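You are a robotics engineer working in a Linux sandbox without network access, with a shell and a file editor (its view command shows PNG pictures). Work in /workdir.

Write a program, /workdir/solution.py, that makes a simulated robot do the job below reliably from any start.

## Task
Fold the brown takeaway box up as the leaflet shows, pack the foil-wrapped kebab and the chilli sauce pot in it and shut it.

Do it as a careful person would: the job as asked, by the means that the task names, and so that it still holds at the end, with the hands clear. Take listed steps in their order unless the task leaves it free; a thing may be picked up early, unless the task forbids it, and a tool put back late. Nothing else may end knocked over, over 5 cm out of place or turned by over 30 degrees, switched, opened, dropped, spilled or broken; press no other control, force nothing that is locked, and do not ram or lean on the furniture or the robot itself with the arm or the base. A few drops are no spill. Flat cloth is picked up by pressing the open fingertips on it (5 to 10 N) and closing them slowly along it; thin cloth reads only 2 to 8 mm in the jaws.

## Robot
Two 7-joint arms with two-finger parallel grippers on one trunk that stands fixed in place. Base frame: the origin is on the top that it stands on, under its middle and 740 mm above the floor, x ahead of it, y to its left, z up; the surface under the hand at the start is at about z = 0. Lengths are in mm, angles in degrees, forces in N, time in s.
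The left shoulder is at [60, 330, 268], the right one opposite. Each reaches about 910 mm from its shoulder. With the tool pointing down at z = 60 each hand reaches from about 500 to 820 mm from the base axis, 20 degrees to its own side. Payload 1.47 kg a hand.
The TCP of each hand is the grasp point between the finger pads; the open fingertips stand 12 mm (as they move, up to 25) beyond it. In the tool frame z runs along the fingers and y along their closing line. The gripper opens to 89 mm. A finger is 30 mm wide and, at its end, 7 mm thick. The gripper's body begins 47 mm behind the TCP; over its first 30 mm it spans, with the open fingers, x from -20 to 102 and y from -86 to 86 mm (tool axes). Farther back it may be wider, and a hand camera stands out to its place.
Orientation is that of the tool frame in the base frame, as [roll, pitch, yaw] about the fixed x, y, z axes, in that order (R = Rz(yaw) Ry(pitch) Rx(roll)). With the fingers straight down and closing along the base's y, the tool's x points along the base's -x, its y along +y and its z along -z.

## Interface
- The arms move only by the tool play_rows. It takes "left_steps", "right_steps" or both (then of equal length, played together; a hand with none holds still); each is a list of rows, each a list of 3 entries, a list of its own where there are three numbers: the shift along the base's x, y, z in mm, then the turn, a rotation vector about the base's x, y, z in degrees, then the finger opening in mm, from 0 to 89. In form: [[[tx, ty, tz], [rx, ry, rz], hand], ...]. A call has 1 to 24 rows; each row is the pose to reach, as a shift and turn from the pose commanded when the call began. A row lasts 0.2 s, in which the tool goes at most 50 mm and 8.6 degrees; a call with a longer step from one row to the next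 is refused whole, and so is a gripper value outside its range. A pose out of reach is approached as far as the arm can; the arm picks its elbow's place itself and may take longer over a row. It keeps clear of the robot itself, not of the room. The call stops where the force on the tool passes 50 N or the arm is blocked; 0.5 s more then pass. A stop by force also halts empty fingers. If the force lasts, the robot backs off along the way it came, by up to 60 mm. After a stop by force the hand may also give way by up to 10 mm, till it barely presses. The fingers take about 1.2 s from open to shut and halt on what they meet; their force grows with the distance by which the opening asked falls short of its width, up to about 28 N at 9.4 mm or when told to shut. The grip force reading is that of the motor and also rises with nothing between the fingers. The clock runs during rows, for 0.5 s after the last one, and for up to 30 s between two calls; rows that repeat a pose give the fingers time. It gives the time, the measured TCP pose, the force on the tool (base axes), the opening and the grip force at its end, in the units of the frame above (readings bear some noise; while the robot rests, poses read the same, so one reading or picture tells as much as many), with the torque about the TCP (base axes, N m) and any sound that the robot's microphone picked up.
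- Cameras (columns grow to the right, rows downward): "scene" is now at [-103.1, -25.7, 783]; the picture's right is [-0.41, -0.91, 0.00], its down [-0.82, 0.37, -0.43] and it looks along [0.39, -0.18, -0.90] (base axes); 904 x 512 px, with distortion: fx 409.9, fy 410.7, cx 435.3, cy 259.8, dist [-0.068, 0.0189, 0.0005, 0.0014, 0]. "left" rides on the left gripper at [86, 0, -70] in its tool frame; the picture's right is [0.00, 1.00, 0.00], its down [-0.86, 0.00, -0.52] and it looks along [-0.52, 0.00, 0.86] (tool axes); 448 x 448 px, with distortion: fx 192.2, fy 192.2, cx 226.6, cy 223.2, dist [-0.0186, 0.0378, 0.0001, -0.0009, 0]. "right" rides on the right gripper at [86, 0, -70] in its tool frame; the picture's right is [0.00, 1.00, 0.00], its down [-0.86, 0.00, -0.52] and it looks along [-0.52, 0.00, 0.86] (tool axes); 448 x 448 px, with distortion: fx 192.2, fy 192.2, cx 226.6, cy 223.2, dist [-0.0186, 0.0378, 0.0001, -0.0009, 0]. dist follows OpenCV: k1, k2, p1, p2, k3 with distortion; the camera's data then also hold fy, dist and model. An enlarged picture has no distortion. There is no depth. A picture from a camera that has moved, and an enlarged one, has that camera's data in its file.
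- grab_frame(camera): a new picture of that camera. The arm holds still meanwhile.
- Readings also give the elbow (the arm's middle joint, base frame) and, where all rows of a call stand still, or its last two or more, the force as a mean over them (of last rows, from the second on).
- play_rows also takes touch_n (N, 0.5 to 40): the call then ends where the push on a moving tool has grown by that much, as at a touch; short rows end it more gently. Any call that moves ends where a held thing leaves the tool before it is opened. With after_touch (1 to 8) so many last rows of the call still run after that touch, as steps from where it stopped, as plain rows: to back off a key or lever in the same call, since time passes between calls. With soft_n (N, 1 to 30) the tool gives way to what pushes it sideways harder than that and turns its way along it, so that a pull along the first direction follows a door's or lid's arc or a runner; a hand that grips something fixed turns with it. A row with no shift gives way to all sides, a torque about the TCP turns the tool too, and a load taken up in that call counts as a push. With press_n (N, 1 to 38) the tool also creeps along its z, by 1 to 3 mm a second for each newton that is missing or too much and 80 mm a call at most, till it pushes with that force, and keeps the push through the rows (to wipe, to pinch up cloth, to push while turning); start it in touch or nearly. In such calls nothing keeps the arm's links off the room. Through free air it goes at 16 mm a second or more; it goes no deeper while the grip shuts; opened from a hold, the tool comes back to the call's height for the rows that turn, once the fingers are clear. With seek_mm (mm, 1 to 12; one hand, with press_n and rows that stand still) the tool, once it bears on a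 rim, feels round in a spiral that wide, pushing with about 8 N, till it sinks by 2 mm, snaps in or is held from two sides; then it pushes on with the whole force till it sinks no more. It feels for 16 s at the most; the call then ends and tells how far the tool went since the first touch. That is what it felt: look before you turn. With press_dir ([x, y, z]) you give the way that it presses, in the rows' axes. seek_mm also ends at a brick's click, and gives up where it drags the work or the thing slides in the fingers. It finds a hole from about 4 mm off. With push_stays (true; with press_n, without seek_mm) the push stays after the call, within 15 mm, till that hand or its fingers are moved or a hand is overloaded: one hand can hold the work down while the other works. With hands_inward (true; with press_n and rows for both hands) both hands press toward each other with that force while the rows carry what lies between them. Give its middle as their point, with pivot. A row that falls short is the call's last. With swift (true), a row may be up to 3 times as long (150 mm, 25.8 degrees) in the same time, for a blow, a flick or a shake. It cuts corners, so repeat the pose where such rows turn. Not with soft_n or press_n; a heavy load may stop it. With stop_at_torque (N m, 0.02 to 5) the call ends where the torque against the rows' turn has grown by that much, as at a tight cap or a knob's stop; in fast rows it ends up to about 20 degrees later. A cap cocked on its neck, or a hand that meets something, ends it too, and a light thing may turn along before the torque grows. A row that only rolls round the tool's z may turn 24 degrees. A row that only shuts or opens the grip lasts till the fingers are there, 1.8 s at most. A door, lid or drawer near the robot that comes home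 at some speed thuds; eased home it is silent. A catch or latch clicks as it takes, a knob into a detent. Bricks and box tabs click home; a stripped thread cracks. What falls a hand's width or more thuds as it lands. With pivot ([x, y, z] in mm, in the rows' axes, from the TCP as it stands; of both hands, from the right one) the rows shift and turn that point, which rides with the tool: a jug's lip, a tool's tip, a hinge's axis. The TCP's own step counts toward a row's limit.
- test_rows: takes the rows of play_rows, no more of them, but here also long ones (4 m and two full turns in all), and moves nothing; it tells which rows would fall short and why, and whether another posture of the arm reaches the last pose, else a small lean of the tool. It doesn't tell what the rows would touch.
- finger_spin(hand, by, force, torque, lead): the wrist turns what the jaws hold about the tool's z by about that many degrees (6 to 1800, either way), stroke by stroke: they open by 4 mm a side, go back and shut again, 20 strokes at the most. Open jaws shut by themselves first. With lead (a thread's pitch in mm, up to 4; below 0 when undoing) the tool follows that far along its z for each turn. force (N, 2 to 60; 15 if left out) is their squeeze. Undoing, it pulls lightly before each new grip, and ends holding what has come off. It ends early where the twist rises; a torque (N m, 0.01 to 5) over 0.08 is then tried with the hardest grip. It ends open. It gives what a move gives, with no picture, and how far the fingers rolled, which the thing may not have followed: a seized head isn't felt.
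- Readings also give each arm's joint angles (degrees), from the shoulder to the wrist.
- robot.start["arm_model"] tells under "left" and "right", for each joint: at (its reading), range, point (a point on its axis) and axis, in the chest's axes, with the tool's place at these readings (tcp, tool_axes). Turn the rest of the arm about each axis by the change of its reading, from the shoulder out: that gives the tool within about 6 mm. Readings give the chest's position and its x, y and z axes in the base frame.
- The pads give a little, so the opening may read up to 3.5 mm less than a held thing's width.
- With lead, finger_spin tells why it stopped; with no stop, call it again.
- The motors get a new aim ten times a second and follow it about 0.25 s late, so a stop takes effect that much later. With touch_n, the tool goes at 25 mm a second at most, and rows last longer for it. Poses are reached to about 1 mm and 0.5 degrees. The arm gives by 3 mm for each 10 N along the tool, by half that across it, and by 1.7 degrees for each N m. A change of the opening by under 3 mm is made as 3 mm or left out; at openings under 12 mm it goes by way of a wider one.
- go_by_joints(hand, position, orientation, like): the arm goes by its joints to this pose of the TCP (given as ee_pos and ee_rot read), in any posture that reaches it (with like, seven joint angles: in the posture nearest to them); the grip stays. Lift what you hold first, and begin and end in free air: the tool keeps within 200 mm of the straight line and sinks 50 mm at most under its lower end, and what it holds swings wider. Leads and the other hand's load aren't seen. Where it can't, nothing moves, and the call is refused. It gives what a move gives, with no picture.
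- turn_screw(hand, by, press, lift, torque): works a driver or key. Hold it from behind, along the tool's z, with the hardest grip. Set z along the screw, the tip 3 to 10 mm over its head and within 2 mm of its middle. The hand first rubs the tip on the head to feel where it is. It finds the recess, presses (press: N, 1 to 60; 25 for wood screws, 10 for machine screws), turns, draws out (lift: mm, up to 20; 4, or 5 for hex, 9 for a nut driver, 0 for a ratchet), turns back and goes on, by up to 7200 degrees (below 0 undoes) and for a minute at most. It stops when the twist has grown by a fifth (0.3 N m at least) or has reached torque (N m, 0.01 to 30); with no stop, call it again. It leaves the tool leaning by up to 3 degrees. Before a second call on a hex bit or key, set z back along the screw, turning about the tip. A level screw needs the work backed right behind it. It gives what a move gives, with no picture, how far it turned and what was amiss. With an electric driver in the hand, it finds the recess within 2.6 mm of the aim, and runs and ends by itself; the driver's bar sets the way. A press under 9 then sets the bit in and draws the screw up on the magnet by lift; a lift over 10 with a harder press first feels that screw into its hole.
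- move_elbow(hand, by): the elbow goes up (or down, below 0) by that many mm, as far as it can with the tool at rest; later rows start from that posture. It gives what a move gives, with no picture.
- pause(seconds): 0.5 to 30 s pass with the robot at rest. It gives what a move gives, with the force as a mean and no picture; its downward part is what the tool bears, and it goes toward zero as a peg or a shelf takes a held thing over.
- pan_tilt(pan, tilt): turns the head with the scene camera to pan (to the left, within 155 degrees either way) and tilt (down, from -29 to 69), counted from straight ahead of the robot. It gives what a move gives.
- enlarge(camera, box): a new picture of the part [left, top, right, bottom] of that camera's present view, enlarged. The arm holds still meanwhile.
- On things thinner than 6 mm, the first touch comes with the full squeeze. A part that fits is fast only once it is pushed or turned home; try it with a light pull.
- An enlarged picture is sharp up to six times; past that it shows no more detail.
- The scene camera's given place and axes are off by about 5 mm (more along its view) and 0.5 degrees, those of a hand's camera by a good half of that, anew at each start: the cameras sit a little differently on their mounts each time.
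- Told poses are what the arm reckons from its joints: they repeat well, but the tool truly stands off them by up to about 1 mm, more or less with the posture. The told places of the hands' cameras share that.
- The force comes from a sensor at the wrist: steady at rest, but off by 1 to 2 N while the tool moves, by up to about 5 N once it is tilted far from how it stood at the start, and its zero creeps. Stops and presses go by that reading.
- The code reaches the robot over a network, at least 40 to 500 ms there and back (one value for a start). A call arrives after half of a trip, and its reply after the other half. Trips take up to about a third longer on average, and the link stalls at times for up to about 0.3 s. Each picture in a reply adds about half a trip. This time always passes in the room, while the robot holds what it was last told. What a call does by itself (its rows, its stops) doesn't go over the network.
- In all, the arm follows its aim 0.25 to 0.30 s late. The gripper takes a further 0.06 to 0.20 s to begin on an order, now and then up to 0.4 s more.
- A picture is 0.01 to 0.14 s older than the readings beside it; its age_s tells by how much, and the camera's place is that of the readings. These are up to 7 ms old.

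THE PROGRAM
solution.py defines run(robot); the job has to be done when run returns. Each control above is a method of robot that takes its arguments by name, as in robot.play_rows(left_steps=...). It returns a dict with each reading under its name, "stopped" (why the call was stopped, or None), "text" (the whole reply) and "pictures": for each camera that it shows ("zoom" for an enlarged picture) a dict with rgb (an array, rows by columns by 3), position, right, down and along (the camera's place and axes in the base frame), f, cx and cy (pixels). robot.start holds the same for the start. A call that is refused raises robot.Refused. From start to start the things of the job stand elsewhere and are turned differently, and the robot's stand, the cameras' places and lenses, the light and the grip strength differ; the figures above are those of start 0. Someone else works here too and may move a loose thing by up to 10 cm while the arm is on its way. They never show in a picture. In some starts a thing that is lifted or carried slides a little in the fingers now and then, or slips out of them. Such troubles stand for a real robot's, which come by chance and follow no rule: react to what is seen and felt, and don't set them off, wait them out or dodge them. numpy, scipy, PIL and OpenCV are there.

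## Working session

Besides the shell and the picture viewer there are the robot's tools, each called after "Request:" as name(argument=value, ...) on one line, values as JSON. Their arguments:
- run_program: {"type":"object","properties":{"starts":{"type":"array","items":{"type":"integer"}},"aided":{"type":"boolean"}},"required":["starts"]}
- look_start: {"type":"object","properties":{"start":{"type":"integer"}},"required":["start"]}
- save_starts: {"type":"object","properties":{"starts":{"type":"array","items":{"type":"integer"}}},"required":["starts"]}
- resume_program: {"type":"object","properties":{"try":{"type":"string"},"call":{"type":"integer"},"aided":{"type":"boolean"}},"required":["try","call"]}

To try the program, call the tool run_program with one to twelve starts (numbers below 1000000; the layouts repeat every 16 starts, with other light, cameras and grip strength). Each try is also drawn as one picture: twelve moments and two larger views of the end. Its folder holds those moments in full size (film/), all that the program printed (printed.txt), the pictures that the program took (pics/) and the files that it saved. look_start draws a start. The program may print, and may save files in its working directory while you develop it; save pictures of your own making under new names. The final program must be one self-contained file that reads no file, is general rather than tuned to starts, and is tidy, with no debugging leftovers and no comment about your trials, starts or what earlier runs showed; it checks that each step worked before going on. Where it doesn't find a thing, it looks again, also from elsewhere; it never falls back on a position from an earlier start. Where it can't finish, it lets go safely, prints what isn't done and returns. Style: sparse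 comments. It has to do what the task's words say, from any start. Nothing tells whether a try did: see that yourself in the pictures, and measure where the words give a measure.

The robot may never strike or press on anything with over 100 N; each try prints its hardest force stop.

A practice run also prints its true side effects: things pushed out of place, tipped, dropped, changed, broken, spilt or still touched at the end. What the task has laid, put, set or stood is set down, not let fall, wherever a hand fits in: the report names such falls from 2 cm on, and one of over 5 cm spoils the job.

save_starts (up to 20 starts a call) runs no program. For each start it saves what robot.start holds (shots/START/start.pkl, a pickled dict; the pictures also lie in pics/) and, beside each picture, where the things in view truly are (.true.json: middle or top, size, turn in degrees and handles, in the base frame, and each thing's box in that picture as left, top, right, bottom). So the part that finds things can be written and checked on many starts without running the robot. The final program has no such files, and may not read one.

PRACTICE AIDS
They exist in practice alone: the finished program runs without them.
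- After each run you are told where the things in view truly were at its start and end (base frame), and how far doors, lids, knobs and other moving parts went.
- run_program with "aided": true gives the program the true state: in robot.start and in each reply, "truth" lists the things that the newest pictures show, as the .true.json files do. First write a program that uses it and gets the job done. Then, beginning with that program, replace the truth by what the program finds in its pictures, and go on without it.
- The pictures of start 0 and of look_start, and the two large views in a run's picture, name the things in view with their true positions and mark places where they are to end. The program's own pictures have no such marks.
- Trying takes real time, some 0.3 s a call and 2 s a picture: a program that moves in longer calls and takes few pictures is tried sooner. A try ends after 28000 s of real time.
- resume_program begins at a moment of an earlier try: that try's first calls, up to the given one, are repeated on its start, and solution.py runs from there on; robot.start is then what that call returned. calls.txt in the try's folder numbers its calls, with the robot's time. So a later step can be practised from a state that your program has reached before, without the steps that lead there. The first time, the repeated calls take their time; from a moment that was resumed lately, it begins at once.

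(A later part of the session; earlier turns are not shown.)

```bash
cd /workdir && sed -n 1,330p job.py
```

```text
class Eyes:
    def __init__(self, b):
        self.b, self.casts, self.head, self.bias = b, {}, None, np.zeros(3)
        self.mounts = {camera: np.zeros(6) for camera in ("scene", *SIDE)}

    def view(self, camera, shot):
        links = [ball for hand in SIDE for ball in self.b.arms[hand].links(self.b.last[hand + "_joint angles"])]
        shot = dict(shot, position=np.array(shot["position"]) - self.bias)
        view = View(camera, shot, self.mounts[camera], links, self.casts.get(camera))
        self.casts.setdefault(camera, view.cast)
        return view

    def look(self, camera):
        view = self.view(camera, self.b.call("grab_frame", camera=camera)["pictures"][camera])
        if camera == "scene":
            self.head = view
        return view

    def all_round(self):
        return [self.look(camera) for camera in self.mounts]

    def zoom(self, f, folds):
        """The head camera's enlarged view of the box."""
        uv, size = self.head.project(f.world(np.vstack(list(panels(folds).values())))), np.array(self.head.card.shape[::-1])
        box = np.r_[np.clip(uv.min(0) - 35, 0, size - 60), np.clip(uv.max(0) + 35, 60, size)]
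        return self.view("scene", self.b.call("enlarge", camera="scene", box=box.astype(int).tolist())["pictures"]["zoom"])


def blank_distances():
    mask = np.ones((500, 500), np.uint8)
    for corners in panels({}).values():
        cv2.fillPoly(mask, [np.round(corners[:, :2] / 2 + 250).astype(np.int32)], 0)
    return 2 * cv2.distanceTransform(mask, cv2.DIST_L2, 5)


BLANK = blank_distances()
ROBOT = [(np.array([0, 0, z]), 50) for z in (0, 50, 100)] + [(np.array([30, 0, 165]), 45)] + \
        [(np.array([43 - 0.22 * z, 0, z]), 38) for z in range(200, 760, 40)] + \
        [(np.array([60, y, z]), 63 if z < 200 else 80) for y in (-330, 330) for z in range(0, 300, 45)]


def gaps(frames, points):
    """The distance of these points from the flat blank, for each of its poses."""
    return np.array([sample(BLANK, np.clip(f.local(points)[..., :2] / 2 + 250, 0, 499)) for f in frames])


def glide(*stops):
    """Poses of the box from stop to stop, each (x, y, heading)."""
    frames = []
    for a, b in zip(np.array(stops), np.array(stops[1:])):
        n = int(np.max(np.abs(b - a) / [20, 20, 5])) + 1
        frames += [Frame(*(a + (b - a) * k / n)) for k in range(1, n + 1)]
    return frames


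def hull(arm, pose):
    """The arm's joint angles in this pose, and balls that fill its hand and forearm."""
    tip, R, opening, *twist = pose
    length, half = tip_length(opening), opening / 2
    p = tip - R[:, 2] * length
    q = arm.posture(p, R, *twist)
    _, _, joints, axes = arm.forward(q)
    hand = [((0, s * y, z), r) for s in (-1, 1) for y, z, r in
            ((half + 1, length - 8, 14), (half + 2, length - 30, 15), (32 + 0.77 * half, -45, 22))]
    hand += [((0, 0, -80), 48), ((0, 0, -135), 50), ((45, 0, -65), 28), ((80, 0, -65), 28)]
    wrist = [(joints[6], 55)] + [(joints[5] + axes[5] * out, 45) for out in (-32, 32)]
    return q, [(p + R @ at, r) for at, r in hand] + wrist + [(joints[3] + (joints[5] - joints[3]) * k, 55) for k in (0.5, 0.75, 1)]


def trouble(arm, pose, obstacles, cargo=()):
    """Zero for a pose that the arm takes with ease and clear of everything, else more the worse it is."""
    q, balls = hull(arm, pose)
    balls += [(pose[0] + unit(pose[1][:, 0] * [1, 1, 0]) * along, 20) for along in cargo]
    tcp, tool, joints, _ = arm.forward(q)
    miss = np.linalg.norm(tcp + tool[:, 2] * tip_length(pose[2]) - pose[0])
    obstacles = obstacles + [(arm.shoulder * [1, -1, 1] - EZ * z, 112) for z in (0, 50)]
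    (a, ra), (b, rb) = (map(np.array, zip(*group)) for group in (balls, obstacles))
    gap = (np.linalg.norm(a[:, None] - b, axis=2) - ra[:, None] - rb).min()
    elbow_out = abs(joints[2][1]) - abs(arm.shoulder[1]) if q[1] < 0 else 0
    over = [3 * (q[3] - 175), 45 - q[3], abs(q[6]) - 160, 18 - q[5], (elbow_out - 55) / 3, 5 * (miss - 1), 2 * (8 - gap), (30 - gap) / 5]
    return np.clip(over, 0, None).sum()


class Load:
    """How a loose thing is gripped: the fingertips' height, their openings and its place across the box."""

    def __init__(self, name, z, wide, narrow, loose, x):
        self.name, self.z, self.wide, self.narrow, self.loose, self.x = name, z, wide, narrow, loose, x
        self.spine = range(-52, 53, 26) if name == "kebab" else [0]
        self.at, self.yaw, self.ruled_out, self.fell, self.regrips = None, 0, [], False, 0

    def grips(self):
        """The directions of the camera and the leans towards it that will do."""
        if self.name == "kebab":
            return [(self.yaw + turn, lean) for turn in (0, 180) for lean in (0, 10, -10, 20, -20)]
        return [(yaw, lean) for yaw in range(0, 360, 15) for lean in (10, 15)]

    def lies_well(self, f):
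        x, y, _ = f.local(self.at)
        if self.name == "kebab":
            return 7 < x < 32 and abs(y) < 28 and abs(cos(self.yaw - f.heading)) < 0.2
        return x < -18 and abs(y) < 62

    def points(self):
        return np.array([self.at + [cos(self.yaw) * u, sin(self.yaw) * u, 0] for u in self.spine])


def cheapest(options, count=None):
    return sorted(options, key=lambda option: option[0])[:count]


def leaning(yaw, lean):
    return Frame(0, 0, yaw).tool(0, lean)


def skirt(start, end):
    """The corner by which a level move keeps away from the robot's feet."""
    inner, outer = sorted((start, end), key=lambda p: p[0])
    return np.array([outer[0], inner[1] + 0.3 * (outer[1] - inner[1]), start[2]])


class Job:
    def __init__(self, robot):
        self.b = Hands(robot)
        self.eyes = Eyes(self.b)
        self.box, self.folds = Frame(220, 0, 0), {}
        self.kebab, self.pot = Load("kebab", 12, 70, 37, 48, 17), Load("chilli sauce pot", 9, 64, 43.5, 60, -33)
        self.others, self.holds = {}, {}

    def stages(self):
        return [("finding the things", self.survey),
                ("lifting the front wall", self.raise_front),
                ("turning the blank round", self.turn_blank),
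                ("creasing the front wall", self.fold_front),
                ("raising the back wall", self.fold_back),
                ("folding the first ears in", lambda: self.fold_ears(self.far)),
                ("folding the other ears in", lambda: self.fold_ears(self.near)),
                ("locking the first side wall", lambda: self.lock_side(self.near)),
                ("locking the other side wall", lambda: self.lock_side(self.far)),
                ("packing the kebab", lambda: self.pack(self.kebab)),
                ("packing the chilli sauce", lambda: self.pack(self.pot)),
                ("folding the lid's first wing", lambda: self.fold_wing(self.far)),
                ("folding the lid's other wing", lambda: self.fold_wing(self.near)),
                ("folding the tuck flap", self.fold_tuck),
                ("shutting the lid", self.shut)]

    def let_go(self):
        b, carrier, self.holds = self.b, self.holds.get("load"), {}
        for aside in (0, 40, 90):
            try:
                for hand in SIDE:
                    b.sync(hand)
                if carrier and b.grips(carrier):
                    b.touch(carrier, -EZ * (b.tip(carrier)[2] - 8), 3, 3)
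                return withdraw(b, aside)
            except Failed as problem:
                print(f"While letting go: {problem}.")

    def survey(self):
        b, eyes = self.b, self.eyes
        b.call("pan_tilt", pan=0, tilt=64)
        for hand in sorted(SIDE, key=lambda h: -abs(b.pose(h)[0][1])):
            rest(b, hand)
        head = eyes.look("scene")
        first, _ = fit([head], search(head, {}, self.box, range(-180, 180, 4)), {})
        views = [eyes.zoom(first, {}), *map(eyes.look, SIDE)]
        b.play({hand: [(np.array([310, y * 250, 270]), down(y * 90))] for hand, y in SIDE.items()})
        b.call("pause", seconds=0.5)
        views += map(eyes.look, SIDE)
        b.play({hand: [(np.array([360, y * 345, 300]), down(0))] for hand, y in SIDE.items()})
        last, share = fit([eyes.look("scene")], first, {})
        if share < 0.5 or not last.near(first, 3, 1.5):
            raise Failed("the flat box was not found, or it was moved meanwhile")
        self.box, _ = fit(views, first, {}, calibrate=True)
        self.edge = table_edge(eyes.head)
        if self.edge is None or abs(self.box.heading) > 80:
            raise Failed("the box cannot be worked on where it lies")
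        self.plans = [Plan(view, 0, self.edge) for view in [eyes.head] + views]
        self.find([eyes.head] + views, [self.kebab, self.pot])

    def locate(self, *hands):
        """Finds the box anew, with the head's camera and those of these hands. Gives their views."""
        eyes, guess = self.eyes, self.box
        for span, enough in ((0, 0.65), (40, 0.6), (88, 0.55)):
            if span:
                head = eyes.look("scene")
                guess, _ = fit([head], search(head, self.folds, self.box, self.box.heading + np.arange(-span, span, 4)), self.folds)
            views = [eyes.zoom(guess, self.folds), *map(eyes.look, hands)]
            box, share = fit(views, guess, self.folds)
            if share > enough and box.near(guess, 12, 6):
                self.box = box
                return views
        raise Failed("the box was lost from sight")

    def confirm(self, views, problem, *faults):
        """Fails if one of these faulty folds matches the views clearly better, and takes it as the box's state."""
        options = [self.folds] + [{**self.folds, **fault} for fault in faults]
        scores = likeness(views, self.box, options)
        if scores.max() > scores[0] + 150:
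            self.folds = options[np.argmax(scores)]
            raise Failed(problem)

    def spot(self, views, loads):
        """Notes where these views show the loose things. Gives the loads that they don't show."""
        pots = {}
        for view in views:
            for colour, at in find_pots(view, self.edge):
                pots.setdefault(colour, []).append(at)
        pots = {colour: np.median(seen, axis=0) for colour, seen in pots.items()}
        self.others.update({colour: at for colour, at in pots.items()
                            if colour != "red" and np.linalg.norm(at - self.others.get(colour, at)) < 120})
        missing = [load for load in loads if not self.in_box(views[0], load)]
        if self.pot in missing and "red" in pots:
            self.pot.at = pots["red"]
            missing.remove(self.pot)
        if self.kebab in missing:
            score, at, yaw = max((find_kebab(view, self.edge, self.kebab.ruled_out) for view in views), key=lambda found: found[0])
            if score > 0.29:
                self.kebab.at, self.kebab.yaw = at, yaw
                missing.remove(self.kebab)
        return missing

    def in_box(self, view, load):
        """Notes the load's place if this view shows it in the box."""
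        found = self.folds.get("back") == 90 and find_in_box(view, self.box, load is self.kebab)
        if found:
            load.at, load.yaw = found
        return bool(found)

    def find(self, views, loads):
        b, eyes = self.b, self.eyes
        loads = self.spot(views, loads)
        for hand, y in SIDE.items():
            for tip, yaw in (((430, 150, 320), 0), ((380, 330, 290), -50)):
                if loads:
                    b.swing(hand, np.multiply(tip, [1, y, 1]), down(yaw * y))
                    b.call("pause", seconds=0.5)
                    loads = self.spot([eyes.look(hand), eyes.look("scene")], loads)
            rest(b, hand)
        if loads:
            raise Failed(f"the {loads[0].name} was not found")

    def pots(self):
        return np.array([self.pot.at, *self.others.values()])

    def crowding(self, frames):
        """How much the flat blank in these poses comes too near the pots."""
        return np.clip(POT_RADIUS + 16 - gaps(frames, self.pots()), 0, None).max(1).sum()

    def plan(self):
        """Chooses the way of the half turn and the places at which the box is worked on."""
        start, x = (*self.box.origin[:2], self.box.heading), min(295, self.edge - 40)
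        ys, options = range(-150, 151, 10), []
        for near, s in SIDE.items():
            goal = min(ys, key=lambda y: 10 * self.crowding([Frame(x, y, 180)]) + abs(y - s * 15))
            for y in ys:
                for early in (0, 30, 60):
                    frames = glide(start, (x - 35, y, start[2] - s * early), (x - 35, y, -s * 135), (x, goal, -s * 180))
                    cost = 10 * self.crowding(frames) + abs(y - goal) + early / 30 + 100 * (s * start[1] < 0)
                    options.append((cost, near, frames))
        _, self.near, self.turn = cheapest(options)[0]
        self.far = OTHER[self.near]
        self.sites = {hand: min((Frame(self.edge - 40, y, 180 - s * 15) for y in range(-150, 151, 5)), key=lambda f:
                                10 * self.crowding(glide((*f.origin[:2], 165), (*f.origin[:2], 195))) + abs(f.origin[1] + s * max(30, 260 - 0.6 * self.edge)))
                      for hand, s in SIDE.items()}
        self.home = Frame(min(300, self.edge - 50), self.turn[-1].origin[1] / 3, 180)

    def swept(self):
        return self.turn + list(self.sites.values())

    def obstacles(self, load):
        balls = ROBOT + [(at + EZ * 12, 25) for at in self.others.values()]
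        balls += [(at + EZ * 12, 24) for other in (self.kebab, self.pot) if other is not load for at in other.points()]
        for corners in panels(self.folds).values():
            balls += [(at, 3) for a, b in zip(corners, np.roll(corners, 1, 0))
                      for at in self.box.world(np.linspace(a, b, int(np.linalg.norm(b - a) / 15) + 1)) if at[2] > 20]
        return balls

    def approach(self, load, onward):
        """Brings a hand over the thing, set for the least troublesome grip. Gives the hand and the poses onward."""
        b, obstacles, options = self.b, self.obstacles(load), []
        for hand, arm in b.arms.items():
            for yaw, lean in load.grips():
                R = leaning(yaw, lean)
                cost = abs(lean) / 5 + abs(wrap(yaw - arm.outward(load.at))) / 60 + max(0, -SIDE[hand] * load.at[1]) / 10
                cost += sum(trouble(arm, (load.at + EZ * z, R, load.wide), obstacles) for z in (load.z, 100))
                options += [(cost, hand, R, way) for way in onward(hand, yaw, lean)]
        lifted = load.at + EZ * (load.z + 40)
        options = [(cost + sum(trouble(b.arms[hand], pose, obstacles, load.spine) + pose[0][2] / 200
                               for pose in b.between(hand, (lifted, R, load.narrow), way)), hand, R, way)
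                   for cost, hand, R, way in cheapest(options, 60)]
        for _, hand, R, way in cheapest(options, 14):
            rest(b, OTHER[hand], 170 * (SIDE[hand] * load.at[1] < 0))
            descent = [(load.at + EZ * z,) for z in (100, load.z, load.z + 40)]
            if b.line_up(hand, (self.aloft(hand, load.at), R, load.wide), *descent, (None, None, load.narrow), *way):
                b.move(hand, descent[0])
                return hand, way
        raise Failed(f"the {load.name} is out of reach")

    def pick(self, load, onward):
        b, load.ruled_out = self.b, []
        for _ in range(5):
            hand, way = self.approach(load, onward)
            at, yaw = load.at, load.yaw
            b.call("pause", seconds=0.5)
            lost = self.spot([self.eyes.look(hand)], [load])
            turn = wrap(2 * (load.yaw - yaw)) / 2 if load is self.kebab else 0
            if lost:
                load.ruled_out.append(at)
            elif np.linalg.norm(load.at - at) < 20 and abs(turn) < 15:
                if self.close_on(hand, load, rot(EZ, turn) @ b.pose(hand)[1]):
                    return hand, way
                lost = True
            self.retire(hand)
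            if lost:
                self.find(self.eyes.all_round(), [load])
        raise Failed(f"the {load.name} could not be picked up")

    def close_on(self, hand, load, R):
        b, at = self.b, load.at + EZ * load.z
        b.move(hand, (load.at + EZ * 60, R), (load.at + EZ * 42,))
        if not b.move(hand, (at,), step=4, touch_n=4):
            for opening in np.arange(load.narrow, 23, -3.5):
                b.move(hand, (at, None, min(opening + 7, b.opening[hand])), (at, None, opening), *[(None,)] * 3, step=5)
                if b.grips(hand):
                    return True
            b.move(hand, (None, None, load.wide), (None,), (None,))
        b.move(hand, (load.at + EZ * 100,))
```

```bash
cd /workdir && sed -n 331,649p job.py
```

```text
        return False

    def aloft(self, hand, at):
        """A point near this one, but above the lid, clear of the trunk and well within reach."""
        return np.array([max(at[0], 260), np.clip(at[1], SIDE[hand] * 330 - 560, SIDE[hand] * 330 + 560), 300])

    def retire(self, hand):
        tip = self.b.pose(hand)[0]
        if SIDE[hand] * tip[1] < 200:
            self.b.move(hand, (self.aloft(hand, tip),))
        rest(self.b, hand)
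        rest(self.b, OTHER[hand])

    def skim(self, load, hand, path):
        """The path with the thing kept level, and just off the table wherever nothing stands near."""
        start, poses = self.b.pose(hand), []
        tilt = down(split(start[1])[1]).T @ start[1]
        things = np.array([at for at, _ in self.obstacles(load) if at[2] < 70])
        for p, R, _ in self.b.between(hand, start, path, 22, 7):
            R = down(split(R)[1])
            room = min(np.linalg.norm((things - p - R[:, 0] * along)[:, :2], axis=1).min() for along in load.spine)
            if p[2] < load.z + 41:
                p[2] = load.z + np.interp(room, (75, 110), (40, 10))
            poses.append((p, R @ tilt))
        return poses

    def bring(self, load, onward):
        """Carries a thing and sets it down, or takes it back if something is in its way there."""
        b = self.b
        hand, way = self.pick(load, onward)
        self.holds["load"], load.fell, (start, R, _) = hand, False, b.pose(hand)
        way = [(start, R), (start + EZ * 40, R), *way]
        try:
            for _, *path, (end, R) in (way, way[::-1]):
                b.move(hand, *self.skim(load, hand, path), loaded=True)
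                if not b.grips(hand):
                    raise Slipped
                if not b.move(hand, (end + EZ * 10, R), step=4, touch_n=4, loaded=True):
                    break
            b.touch(hand, -EZ * 12, 2.5, 1)
            b.move(hand, (None, None, load.loose), (None,), (None,))
            load.at, load.yaw = end * [1, 1, 0], split(R)[1]
        except Slipped:
            print(f"The {load.name} slipped from the fingers.")
            load.fell = True
        del self.holds["load"]
        b.shift(hand, EZ * max(0, 100 - b.pose(hand)[0][2]))
        self.retire(hand)
        if load.fell:
            self.find(self.eyes.all_round(), [load])

    def make_room(self):
        """Moves the kebab if it lies where the blank will sweep."""
        kebab = self.kebab
        for _ in range(4):
            views = [self.eyes.look("scene"), *self.locate(*SIDE)]
            self.spot(views, [self.pot])
            self.find(views, [kebab])
            self.plan()
            if gaps(self.swept(), kebab.points()).min() > 28:
                return
            spot, axis = self.parking()

            def onward(hand, yaw, lean):
                start, end = kebab.at + EZ * 52, spot + EZ * 52
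                return [[(skirt(start, end), leaning(yaw, lean)), (end, R), (spot + EZ * kebab.z, R)]
                        for R in (leaning(axis, lean), leaning(axis + 180, lean))]

            self.bring(kebab, onward)
        raise Failed("the kebab is still in the way")

    def parking(self):
        """The nearest bare place, with the kebab's direction there, that the blank never sweeps and a hand can reach."""
        kebab, points = self.kebab, self.plans[0].points
        table = np.max([plan.pale | plan.card for plan in self.plans], axis=0)
        room = np.minimum(gaps(self.swept(), points).min(0), np.linalg.norm(points[:, :, None] - self.pots(), axis=3).min(2) - 40)
        options = []
        for yaw in range(0, 180, 30):
            fits = (mean_over(table, patch(yaw, -76, 76, -26, 26)) > 0.97) & (mean_over(room < 44, patch(yaw, -52, 52, -2, 2)) < 0.005)
            brink = 1 - mean_over(table, patch(yaw, -88, 88, -45, 45))
            options += [(np.linalg.norm(at - kebab.at) + abs(wrap(2 * (yaw - kebab.yaw))) / 20 + 500 * risk, at, yaw)
                        for at, risk in zip(points[fits], brink[fits]) if at[0] > 200 and at[1] * kebab.at[1] > 0]
        for _, at, yaw in cheapest(options):
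            arm = self.b.arms["left" if at[1] > 0 else "right"]
            if min(trouble(arm, (at + EZ * kebab.z, leaning(camera, 0), kebab.wide), ROBOT) for camera in (yaw, yaw + 180)) < 5:
                return at, yaw
        raise Failed("there is no room on the table")

    def pin_base(self):
        """Holds the blank down, clear of the other arm. Gives the places along the box of that hand and the lifting one."""
        b, f, hand, s, options = self.b, self.box, self.far, SIDE[self.near], []
        for x, shift, turn, twist in product((-28, -46), (0, 30, 60, 90), (0, 15), (25, 0, -25)):
            pin = (f.at(x, -s * shift, 0), leaning(f.heading + 180 + s * turn, 3), 85, twist)
            cost = shift / 15 + turn / 4 - twist / 12 + trouble(b.arms[hand], (pin[0] + EZ * 130, *pin[1:]), ROBOT)
            holder = [(at, radius + 15) for at, radius in hull(b.arms[hand], pin)[1][10:]]
            y = s * 25 if shift == 0 else -s * max(25, shift - 25)
            cost += sum(trouble(b.arms[self.near], (f.at(u, y, z), f.tool(0), 0), holder) for u, z in ((135, 0), (115, 45)))
            options.append((cost, pin, y))
        for _, (point, *tool), y in cheapest(options):
            if b.line_up(hand, (point + EZ * 160, *tool), (point,)):
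                hold(b, hand, point, 18)
                self.holds["base"] = hand
                return point, y
        raise Failed("the blank is out of reach")

    def raise_front(self):
        if self.folds.get("front", 0) > 45:
            return
        self.make_room()
        b, f, near, s = self.b, self.box, self.near, SIDE[self.near]
        pinned, y = self.pin_base()
        b.swing(near, f.at(147, y, 130), f.tool(0, -1), 0)
        self.locate(near)
        if not self.box.near(f, 8, 3):
            raise Failed("the blank was moved")
        self.folds["front"] = 20
        scoop_front(b, self.box, near, lift_front(b, self.box, near, y))
        self.holds, self.folds["front"] = {"front": near}, 70
        b.leave(self.far, EZ * 15)
        b.move(self.far, (pinned + f.R @ [0, -s * 30, 70],))
        b.swing(self.far, f.at(75, -s * 170, 130), b.pose(self.far)[1])
        rest(b, self.far)

    def carry(self, frames):
        """Slides the box through these poses by its front wall."""
        b, hand = self.b, self.holds["front"]
        tip, R, _ = b.pose(hand)
        local, tool = self.box.local(tip), self.box.R.T @ R
        try:
            b.move(hand, *[(f.at(*local), f.R @ tool) for f in frames], step=15, turn=5, loaded=True)
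        finally:
            tip, R, _ = b.pose(hand)
            self.box = Frame(*(tip - R @ tool.T @ local)[:2], bearing(R @ tool[0]))
        self.locate(OTHER[hand])

    def turn_blank(self):
        b, hand, goal = self.b, self.near, self.turn[-1]
        self.locate(self.far)
        if not self.holds:
            hinge = np.array([HALF_X, SIDE[hand] * 35, 0])
            tip, R, opening = wall_pad(self.box, SIDE[hand], hinge, 80, 22, 20, 55)
            b.swing(hand, tip + EZ * 100, R, opening)
            scoop_front(b, self.box, hand, hinge)
            self.holds["front"] = hand
            self.locate(self.far)
        start = self.box
        self.carry(self.turn[np.argmin([abs(wrap(f.heading - start.heading)) + np.linalg.norm(f.origin - start.origin)
                                        for f in self.turn]):])
        if not self.box.near(goal, 20, 5):
            raise Failed("the blank did not follow the hand")
        if cos(goal.heading - start.heading) < -0.5 and self.box.near(goal, 10, 1):
            # A half turn shows the offset that the cameras share twice over.
            spread = np.eye(2) - (goal.R @ start.R.T)[:2, :2]
            self.eyes.bias[:2] += np.linalg.solve(spread, (self.box.origin - goal.origin)[:2])

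    def pin_flap(self):
        if "flap" not in self.holds:
            self.locate(self.far)
            hold_flap(self.b, self.box, self.far)
            self.holds["flap"] = self.far

    def fold_front(self):
        self.pin_flap()
        crease_front(self.b, self.box, self.near)
        self.holds, self.folds["front"] = {"flap": self.far}, 85

    def fold_back(self):
        self.pin_flap()
        if self.folds.get("back", 0) < 60:
            raise_back(self.b, self.box, self.near)
            self.folds["back"] = 45
            crease_back(self.b, self.box, self.near)
            self.folds["back"] = 82
            rest(self.b, self.near)
        self.confirm(self.locate(self.near), "the back wall did not stay up", {"back": 0}, {"back": 45})

    def place(self, hand, site):
        """Takes the box to a site by its front wall, and keeps hold of it."""
        b, other = self.b, OTHER[hand]
        if not self.holds:
            self.locate(*SIDE)
        if self.holds.get("front") != hand:
            take_front(b, self.box, hand)
            if "front" in self.holds:
                drop_front(b, self.box, other)
            if "flap" in self.holds:
                release(b, other, self.box.at(-10, self.box.side(other) * 215, 110))
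            self.holds, self.folds["front"] = {"front": hand}, 90
        elif self.box.near(site, 6, 2.5):
            return
        rest(b, other)
        for _ in range(3):
            self.carry([site])
            if self.box.near(site, 6, 2.5):
                return
        raise Failed("the box did not follow the hand")

    def fold_ears(self, hand):
        self.place(OTHER[hand], self.sites[hand])
        ears = [(name, self.box.side(hand)) for name in ("front ear", "back ear")]
        bend_ears(self.b, self.box, hand)
        self.folds.update(dict.fromkeys(ears, 90))
        rest(self.b, hand)
        self.confirm(self.locate(hand), "an ear did not stay folded", *[{ear: angle} for ear in ears for angle in (-12, 40)])

    def lock_side(self, hand):
        b, t = self.b, self.box.side(hand)
        side, inner = ("side", t), ("inner", t)
        locked, sprung = {side: 90, inner: 90, "back": 90}, {side: 41, inner: 50, "back": self.folds["back"]}
        self.place(OTHER[hand], self.sites[hand])
        if self.folds["back"] < 90:
            right_back(b, self.box, hand)
        self.folds[side], b.clicks = 20, 0
        (regain_side if self.folds.get(inner) else raise_side)(b, self.box, hand)
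        self.folds.update(sprung)
        if not roll_side(b, self.box, hand):
            raise Failed("the inner wall did not roll over")
        for x in (10, 35, -10):
            press_side(b, self.box, hand, x, 10)
            if b.clicks > 1:
                break
        b.move(hand, (self.box.at(20, t * 200, 150),))
        rest(b, hand)
        self.folds.update(locked if b.clicks > 1 else sprung)
        views = self.locate(hand)
        self.folds.update(locked)
        self.confirm(views, "the side wall sprang back", sprung)

    def settle(self, site):
        """Leaves the box at this site, with both hands free. Gives views of it."""
        if not self.holds:
            views = self.locate(*SIDE)
            if self.box.near(site, 20, 8):
                return views
        hand = self.holds.get("front", self.near)
        self.place(hand, site)
        drop_front(self.b, self.box, hand)
        self.holds = {}
        rest(self.b, hand)
        return self.locate(*SIDE)

    def pack(self, load):
        def onward(hand, yaw, lean):
            f, low, high = self.box, load.z + 40, load.z + 83
            t, (x, y, _) = f.side(hand), f.local(load.at)
            last = 0 if load is self.pot else -t * 90
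            first = leaning(yaw, lean)
            R, middle, turned = (leaning(f.heading + camera, lean) for camera in (last, last * 2 / 3 - t * 30, -t * 80))
            gate, corner, ways = f.at(-10, t * 265, low), f.at(130, np.sign(y) * 140, low), []
            if np.hypot(x, y) < 240:
                ways.append([(f.at(x, y, high), first), (f.at(45, np.clip(y, -60, 60), high), R)])
            if t * y > 150:
                ways.append([(skirt(load.at + EZ * low, gate), first), (gate, first), (gate, turned),
                             *[(f.at(5, t * 200, z), turned) for z in (low, high)], (f.at(30, t * 130, high), middle)])
            elif abs(x) > HALF_X or abs(y) > HALF_Y:
                ways.append([(corner, first), (corner, R), (corner + EZ * (high - low), R)])
            return [way + [(f.at(load.x, 0, high), R), (f.at(load.x, 0, load.z + CARD), R)] for way in ways]

        site = self.home
        for _ in range(8):
            inside = self.in_box(self.settle(site)[0], load)
            if inside and (load.lies_well(self.box) and not load.fell or load.regrips > 1):
                return
            load.regrips += inside
            x, y, _ = self.box.local(load.at)
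            if not inside and abs(x) < 110 and HALF_Y < abs(y) < 180:
                # No hand fits in between the thing and the lid's wing.
                site = Frame(*self.box.at(0, y - np.sign(y) * 205, 0)[:2], 180)
            else:
                self.bring(load, onward)
        raise Failed(f"the {load.name} is not in the box")

    def fold_wing(self, hand):
        b, wing = self.b, ("wing", self.box.side(hand))
        if not self.holds:
            self.settle(self.home)
        take_tuck(b, self.box, OTHER[hand])
        if self.holds:
            drop_tuck(b, self.box, hand)
        self.holds = {"tuck": OTHER[hand]}
        bend_wing(b, self.box, hand)
        self.folds[wing] = 93
        rest(b, hand)
        self.confirm(self.locate(hand), "the wing did not stay folded", {wing: 0}, {wing: 50})

    def pin_rim(self):
        if "tuck" in self.holds:
            hand = self.holds.pop("tuck")
            drop_tuck(self.b, self.box, hand)
            rest(self.b, hand)
        if "rim" not in self.holds:
            self.settle(self.home)
            pin_box(self.b, self.box, self.near)
            self.holds["rim"] = self.near
            self.locate(self.far)

    def fold_tuck(self):
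        b, hand = self.b, self.far
        self.pin_rim()
        if not self.folds.get("tuck"):
            take_tuck(b, self.box, hand, -90)
            crease_tuck(b, self.box, hand)
            self.folds.update(lid=-8, tuck=52)
            drop_tuck(b, self.box, hand)
            rest(b, hand)
        self.confirm(self.locate(hand), "the tuck flap did not stay folded", {"tuck": 0})

    def shut(self):
        b, near = self.b, self.near
        self.pin_rim()
        self.folds.update(lid=50, tuck=43)
        height = shut_lid(b, self.box, self.far)
        rest(b, self.far)
        release(b, self.holds.pop("rim"), self.box.at(5, self.box.side(near) * 170, 130))
        views = self.locate(*SIDE)
        self.folds.update(lid=90, tuck=90)
        self.confirm(views, "the lid sprang open", {"lid": 50, "tuck": 43}, {"lid": 70, "tuck": 60})
        if not 53 < height < 63:
            raise Failed("the lid did not go right down")
```

```bash
cd /workdir && cat steps.py
```

```text
def rest(b, hand, out=0):
    tip = np.array([360 + out, SIDE[hand] * 345, 300])
    if np.linalg.norm(b.pose(hand)[0] - tip) > 20:
        b.swing(hand, tip, down(0), twist=0)


def pinch(b, hand, what):
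    b.move(hand, (None, None, min(20, b.opening[hand])), (None, None, 0), *[(None,)] * 4, step=5)
    if not b.grips(hand) or b.width(hand) > 5:
        raise Failed(f"the fingers missed the {what}")


def hold(b, hand, point, newtons, **options):
    b.move(hand, (point + EZ * 10,))
    if not b.touch(hand, -EZ * 20, 3, 2):
        raise Failed("there was nothing to hold down")
    b.press(hand, newtons, stays=True, **options)


def release(b, hand, *points):
    b.leave(hand, EZ * 15)
    b.move(hand, *[(point,) for point in points])
    rest(b, hand)


def catch_edge(b, hand, start, inward):
    """Lifts the flat front wall a little, by the friction of a finger on its edge. Gives the place of that finger."""
    for push in (6, 8, 10):
        b.move(hand, (start + EZ * 30,), (start + EZ * 9,))
        b.touch(hand, -EZ * 15, 2, 1)
        idle = b.force(hand)
        if not b.touch(hand, inward * 18, 4, 1):
            break
        b.press(hand, push, inward)
        p = b.pose(hand)[0]
        b.move(hand, *[(p + inward * (WALL - np.sqrt(WALL ** 2 - z * z)) + EZ * z,) for z in range(2, 25, 2)],
               press_n=push, press_dir=inward.tolist())
        if (idle - b.force(hand)) @ inward > 2:
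            return p
    raise Failed("the front wall could not be lifted")


def wall_pad(f, s, hinge, radius, angle, lean, opening):
    """The outer finger on the outside of the leaning front wall."""
    at = hinge + [radius * cos(angle) - opening / 2 * cos(lean), 0, radius * sin(angle) + opening / 2 * sin(lean)]
    return f.at(*at), f.tool(s * 90, lean), opening


def lift_front(b, f, hand, y):
    """Bends the front wall up until it stays off the table. Gives the place of its crease."""
    s = SIDE[hand]
    hinge = f.local(catch_edge(b, hand, f.at(147, y, 0), -f.R[:, 0])) - [15 + WALL, 0, 0]

    def beside(radius, angle):
        return (f.at(*(hinge + [15 + radius * cos(angle), 0, radius * sin(angle)])),)

    b.move(hand, *[beside(WALL - 2, angle) for angle in range(32, 49, 4)], step=8)
    b.move(hand, beside(72, 35), beside(80, 22))
    b.sync(hand)
    hinge[1] = s * 35
    b.move(hand, wall_pad(f, s, hinge, 95, 20, 10, 0))
    return hinge


def scoop_front(b, f, hand, hinge):
    s = SIDE[hand]
    b.move(hand, *[wall_pad(f, s, hinge, r, a, 20, 55) for r, a in ((80, 22), (70, 4))])
    b.move(hand, *[wall_pad(f, s, hinge, r, a, 20, 55) for r, a in ((56, 6), (50, 15), (47, 30), (44, 45))], step=5)
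    b.move(hand, *[wall_pad(f, s, hinge, r, a, 20, opening) for r, a, opening in ((40, 60, 35), (35, 67, 14), (35, 70, 0))], step=5)
    pinch(b, hand, "front wall")


def hold_flap(b, f, hand):
    t = f.side(hand)
    b.swing(hand, f.at(0, t * 203, 110), f.tool(t * 90, 0, t * 14), 88)
    hold(b, hand, f.at(0, t * 203, 0), 26, soft_n=2)


def wall_pose(f, side, y, radius, angle, lean, reach=0.0, lean_y=0.0):
    """The finger's leading corner on the outside of the front (side 1) or back wall."""
    corner = f.at(side * (HALF_X + radius * cos(angle) + sin(angle)), y, 1 + radius * sin(angle) - cos(angle))
    R = f.R @ rot(EY, side * lean) @ rot(EX, -lean_y) @ down(180)
    return corner - side * 15 * R[:, 0] + reach * R[:, 2], R, 0


def crease_front(b, f, hand):
    y = -f.side(hand) * 45
    start = wall_pose(f, 1, y, 68, 22, 12)
    if b.grips(hand):
        b.move(hand, (None, None, 30), (None,), (None,))
        p = b.pose(hand)[0]
        b.move(hand, (p + f.R @ [22, 0, 0], None, 50), (p + f.R @ [35, 0, 60],))
    b.move(hand, (start[0] + EZ * 90, start[1], 0), start)
    b.move(hand, *[wall_pose(f, 1, y, 50, a, 12) for a in (35, 50, 65, 80, 95)],
           *[wall_pose(f, 1, y, 50, a, 12 - (a - 95) * 0.2) for a in (110, 120, 130, 140)], step=10)
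    b.move(hand, wall_pose(f, 1, y, 50, 153, 2), step=3)
    b.call("pause", seconds=14)
    b.move(hand, *[wall_pose(f, 1, y, 50, a, 5) for a in range(140, 60, -10)], step=10)
    b.shift(hand, EZ * 70)


def raise_back(b, f, hand):
    """Lifts the lid, and the back wall with it, by the tuck flap that overhangs the table."""
    lean_y = f.side(hand) * 20
    start = wall_pose(f, -1, 0, 250, 0, 12, 22, lean_y)
    b.move(hand, (f.at(-200, 0, 120), start[1], 0), (start[0] + EZ * 70,), start)
    if not b.touch(hand, f.R[:, 0] * 22, 1.5, 1.5):
        raise Failed("the finger did not meet the tuck flap")
    radius = -f.local(b.tip(hand) - 22 * start[1][:, 2] - 15 * start[1][:, 0])[0] - HALF_X
    b.move(hand, *[wall_pose(f, -1, 0, radius - 0.5 - min(a, 40) / 10, a, 12 + a / 3, 22, lean_y * (1 - a / 90))
                   for a in range(3, 91, 3)], step=15)


def crease_back(b, f, hand):
    t = f.side(hand)

    def pushed(angle):
        return wall_pose(f, -1, -t * 45, 50, angle, min(52, 42 - (angle - 92) * 0.55))

    b.move(hand, pushed(92), step=15)
    b.move(hand, *map(pushed, (100, 110, 120, 130, 140, 146, 150, 153, 156)), step=8)
    b.call("pause", seconds=14)
    b.move(hand, *map(pushed, range(140, 60, -10)), step=10)
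    b.move(hand, (f.at(-130, t * 20, 60),), (f.at(-150, t * 240, 120),))


def take_front(b, f, hand):
    t = f.side(hand)
    b.swing(hand, f.at(15, t * 190, 130), f.tool(t * 90), 50)
    b.move(hand, (f.at(68, t * 70, 100),), (f.at(68, t * 70, 36),))
    b.move(hand, (f.at(HALF_X, t * 70, 36), None, 20), step=5)
    pinch(b, hand, "front wall")


def drop_front(b, f, hand):
    b.move(hand, (None, None, 40), (None,), (None,))
    b.move(hand, (b.pose(hand)[0] + EZ * 70,), (f.at(15, f.side(hand) * 190, 130),))


def ear_pose(f, side, t, angle, radius, z, R):
    """The fingertips on the outside of the ear of the front (side 1) or back wall, at the box's end t."""
    normal = f.R @ [side * cos(angle), t * sin(angle), 0]
    gap = 1 + 15 * abs(normal @ R[:, 0]) + 7 * abs(normal @ R[:, 1])
    return f.at(side * (HALF_X - radius * sin(angle)), t * (98.5 + radius * cos(angle)), z) + gap * normal, R, 0


def bend_ears(b, f, hand):
    t = f.side(hand)

    def back(angle):
        return ear_pose(f, -1, t, angle, 46, 15, f.tool(t * np.interp(angle, (-10, 110), (140, 25)),
                        np.interp(angle, (0, 90), (-4, 8)), t * np.interp(angle, (60, 150), (28, 12))))

    def front(angle, radius=44, z=13):
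        return ear_pose(f, 1, t, angle, radius, z, f.tool(180 + t * np.clip(angle, 0, 130)))

    b.swing(hand, f.at(-30, t * 235, 130), f.tool(t * 120, 0, t * 20), 0, twist=0)
    b.move(hand, (f.at(-100, t * 205, 40), back(-30)[1]), back(-30))
    b.move(hand, *map(back, range(-15, 151, 15)), back(156), step=10)
    b.call("pause", seconds=12)
    b.move(hand, *map(back, (135, 110, 80)), (f.at(10, t * 140, 30),), (f.at(85, t * 150, 85), f.tool(t * 90)), step=15)
    b.move(hand, front(-30, 44, 85), front(-30))
    b.move(hand, *map(front, range(-15, 151, 15)), step=10)
    b.call("pause", seconds=12)
    b.move(hand, *map(front, (125, 100, 70)), front(60, 60, 90), (f.at(10, t * 210, 140),), step=15)


def wing_pose(f, t, angle):
    R = f.tool(t * np.interp(angle, (-10, 110), (125, 52)), np.interp(angle, (0, 110), (0, 14)), t * 17)
    return ear_pose(f, -1, t, angle, 40, 150, R)[0] + f.R @ [-2, -t * 5.5, 0], R, 0


def right_back(b, f, hand):
    """Nudges the back wall almost upright by the lid's wing. Farther back its ear, and farther on the wing, jams the side wall."""
    t, ahead = f.side(hand), f.R[:, 0]
    p, R, _ = wing_pose(f, t, 0)
    b.swing(hand, f.at(-110, t * 200, 230), R, 0)
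    b.move(hand, (f.at(-120, t * 185, 200),), (p - 40 * ahead,))
    b.move(hand, (p + 8 * ahead,), (None,), (None,), step=8)
    b.move(hand, (p - 15 * ahead,), (f.at(-95, t * 210, 170),))


def side_pose(f, t, x, y, z, lean, opening):
    """The tip of the finger that is nearer to the box's middle, at its end t."""
    return f.at(x, t * (y + opening / 2 * cos(lean)), z - opening / 2 * sin(lean)), f.tool(180, 8, t * lean), opening


def roll_pose(f, t, angle):
    """One finger on the inner wall, rolled over by this angle, and the other behind the outer wall."""
    lean, radius = np.interp(angle, (90, 150), (25, 0)), np.interp(angle, (130, 140, 152), (42, 46, 56))
    gap = 1 + max(0, 8.5 * cos(angle + lean))
    y, z = 99 - radius * sin(angle) + gap * cos(angle), 62 + radius * cos(angle) + gap * sin(angle)
    return side_pose(f, t, 38, y, z, lean, (102.5 - y) / cos(lean) if angle >= 90 else 50)


def raise_side(b, f, hand):
    """Raises a side wall from beyond the table's edge and bends its inner wall over."""
    t = f.side(hand)

    def under(angle, radius=121, lean=28):
        y, z = 101 + radius * cos(angle), 1 + radius * sin(angle)
        return side_pose(f, t, np.interp(angle, (3, 25), (-25, 38)), y + 13 * cos(lean) - 20 * sin(lean),
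                         z - 13 * sin(lean) - 20 * cos(lean), lean, 0)

    start = under(0, 140)
    b.swing(hand, start[0] + EZ * 150, start[1], 0, twist=0)
    b.move(hand, (start[0] + EZ * 50,), start)
    b.move(hand, *map(under, range(0, 91, 5)), step=12)
    b.move(hand, *[roll_pose(f, t, angle) for angle in (0, 10, 20, 35, 50, 65, 80)], step=8)


def regain_side(b, f, hand):
    """Takes a side wall that has sprung half open between the fingers, and stands it up."""
    t = f.side(hand)
    path = [side_pose(f, t, 38, y, z, 25, 88) for y, z in ((85, 170), (85, 65), (72, 62), (45, 73), (23, 79))]
    b.swing(hand, *path[0], twist=0)
    b.move(hand, *path[1:], step=10)


def roll_side(b, f, hand):
    """Rolls the inner wall over the ears. True if the fingers then feel the doubled wall."""
    t = f.side(hand)
    b.move(hand, *[roll_pose(f, t, angle) for angle in (*range(90, 141, 10), 147, 152)], step=8)
    for _ in range(3):
        b.move(hand, (f.at(38, t * 99.5, 13), None, 3), *[(None,)] * 4, step=3)
        if b.width(hand) < 9:
            break
        b.move(hand, side_pose(f, t, 38, 80, 10, 0, 23), (None,))
    doubled = 4.5 < b.width(hand) < 9
    if doubled:
        b.shift(hand, -EZ * 6, step=2)
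    b.move(hand, (None, None, 40), (None,), (None,))
    b.move(hand, (f.at(45, t * 98.5, 110),), (f.at(45, t * 98.5, 90), f.tool(t * 90), 0) if doubled else (None,))
    return doubled


def press_side(b, f, hand, x, newtons):
    b.move(hand, (f.at(x, f.side(hand) * 98, 72),))
    b.touch(hand, -EZ * 15, 3, 1)
    b.press(hand, newtons)
    b.leave(hand, EZ * 22)


def lid_point(f, y, lid, fold=0.0, along=0.0):
    """A point of the tuck flap, with the lid raised by so many degrees."""
    return f.at(-HALF_X + LID * cos(lid) + along * cos(lid - fold), y, WALL + 1 + LID * sin(lid) + along * sin(lid - fold))


def take_tuck(b, f, hand, camera=90):
    t = f.side(hand)
    at = lid_point(f, t * 58, 91, 0, 30)
    b.swing(hand, f.at(-66, t * 200, 280), f.tool(t * camera), 60)
    b.move(hand, (at + EZ * 50,), (at,))
    pinch(b, hand, "tuck flap")


def drop_tuck(b, f, hand):
    b.move(hand, (None, None, 40), (None,), (None,))
    p, R, _ = b.pose(hand)
    b.move(hand, (p - 40 * R[:, 2],), (p - 40 * R[:, 2] + EZ * 25, down(split(R)[1])), (f.at(-66, f.side(hand) * 200, 280),))


def bend_wing(b, f, hand):
    t = f.side(hand)

    def wing(angle):
        return wing_pose(f, t, angle)

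    b.swing(hand, f.at(-95, t * 200, 230), wing(-30)[1], 0)
    b.move(hand, (f.at(-105, t * 185, 200),), wing(-30))
    b.move(hand, *map(wing, range(-15, 151, 15)), wing(158), step=10)
    b.call("pause", seconds=12)
    b.move(hand, *map(wing, (135, 110, 75)), (f.at(-30, t * 180, 200),), step=15)


def pin_box(b, f, hand):
    t = f.side(hand)
    b.swing(hand, f.at(5, t * 170, 130), f.tool(t * 90, 0, t * 20), 0)
    hold(b, hand, f.at(35, t * 111, 59), 12, soft_n=2)


def crease_tuck(b, f, hand):
    t = f.side(hand)

    def held(lid, fold):
        return lid_point(f, t * 58, lid, fold, 30), f.tool(-t * 90, 90 - lid + fold)

    b.move(hand, *[held(91 + 30 * k, 93 * k) for k in np.linspace(0, 1, 13)[1:]], step=10)
    b.call("pause", seconds=12)
    b.move(hand, *[held(121 - 17 * k, 93 - 41 * k) for k in np.linspace(0, 1, 7)[1:]], step=10)


def shut_lid(b, f, hand):
    """Leads the lid down with one finger while the other bends the tuck flap in. Gives the lid's height."""
    t = f.side(hand)
    y, R = t * 25, f.tool(t * 90)

    def straddle(lid, depth, front=None):
        rear = (depth * cos(lid) + 1) / sin(lid)
        front = 88 - rear if front is None else front
        return lid_point(f, y, lid) + f.R @ [(front - rear) / 2, 0, -depth], R, front + rear

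    def bent(lid, angle, radius):
        return straddle(lid, radius * sin(angle - lid), radius * cos(angle - lid) + 1)

    b.swing(hand, f.at(-66, t * 200, 280), R, 88)
    b.move(hand, (straddle(104, 15)[0] + EZ * 80,), straddle(104, 15), step=20)
    b.move(hand, *[straddle(lid, 15) for lid in range(96, 47, -8)], straddle(38, 9), straddle(28, 6), step=10)
    b.move(hand, straddle(28, 6, 40), (None,), (None,), step=5)
    b.move(hand, bent(34, 62, 43), bent(36, 75, 41), bent(37, 90, 38), bent(37, 102, 35), bent(33, 109, 32), step=6)
    b.move(hand, bent(28, 110, 30), bent(24, 110, 28), bent(20, 108, 25), bent(16, 104, 20), step=4)
    half = b.opening[hand] / 2
    b.move(hand, *[(f.at(x + half, y, z),) for x, z in ((5, 74), (25, 71), (42, 68))], step=6)
    b.touch(hand, -EZ * 15, 5, 1)
    b.call("pause", seconds=12)
    height = b.tip(hand)[2]
    b.leave(hand, EZ * 60)
    return height


def withdraw(b, aside):
    """Frees both hands from whatever they were doing."""
    for hand in SIDE:
        if b.grips(hand):
            b.move(hand, (None, None, min(89, max(40, b.width(hand) + 12))), (None,), (None,))
    low = {hand: b.pose(hand) for hand in SIDE if b.pose(hand)[0][2] < 230}
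    if low:
        b.play({hand: [(tip - 70 * R[:, 2] + aside * EX,)] for hand, (tip, R, _) in low.items()}, step=15)
    for hand in sorted(SIDE, key=lambda h: -b.pose(h)[0][0]):
        if hand in low:
            x, y, _ = b.pose(hand)[0]
            b.move(hand, (np.array([max(x, 260), y, 280]),), step=20)
        rest(b, hand)
```

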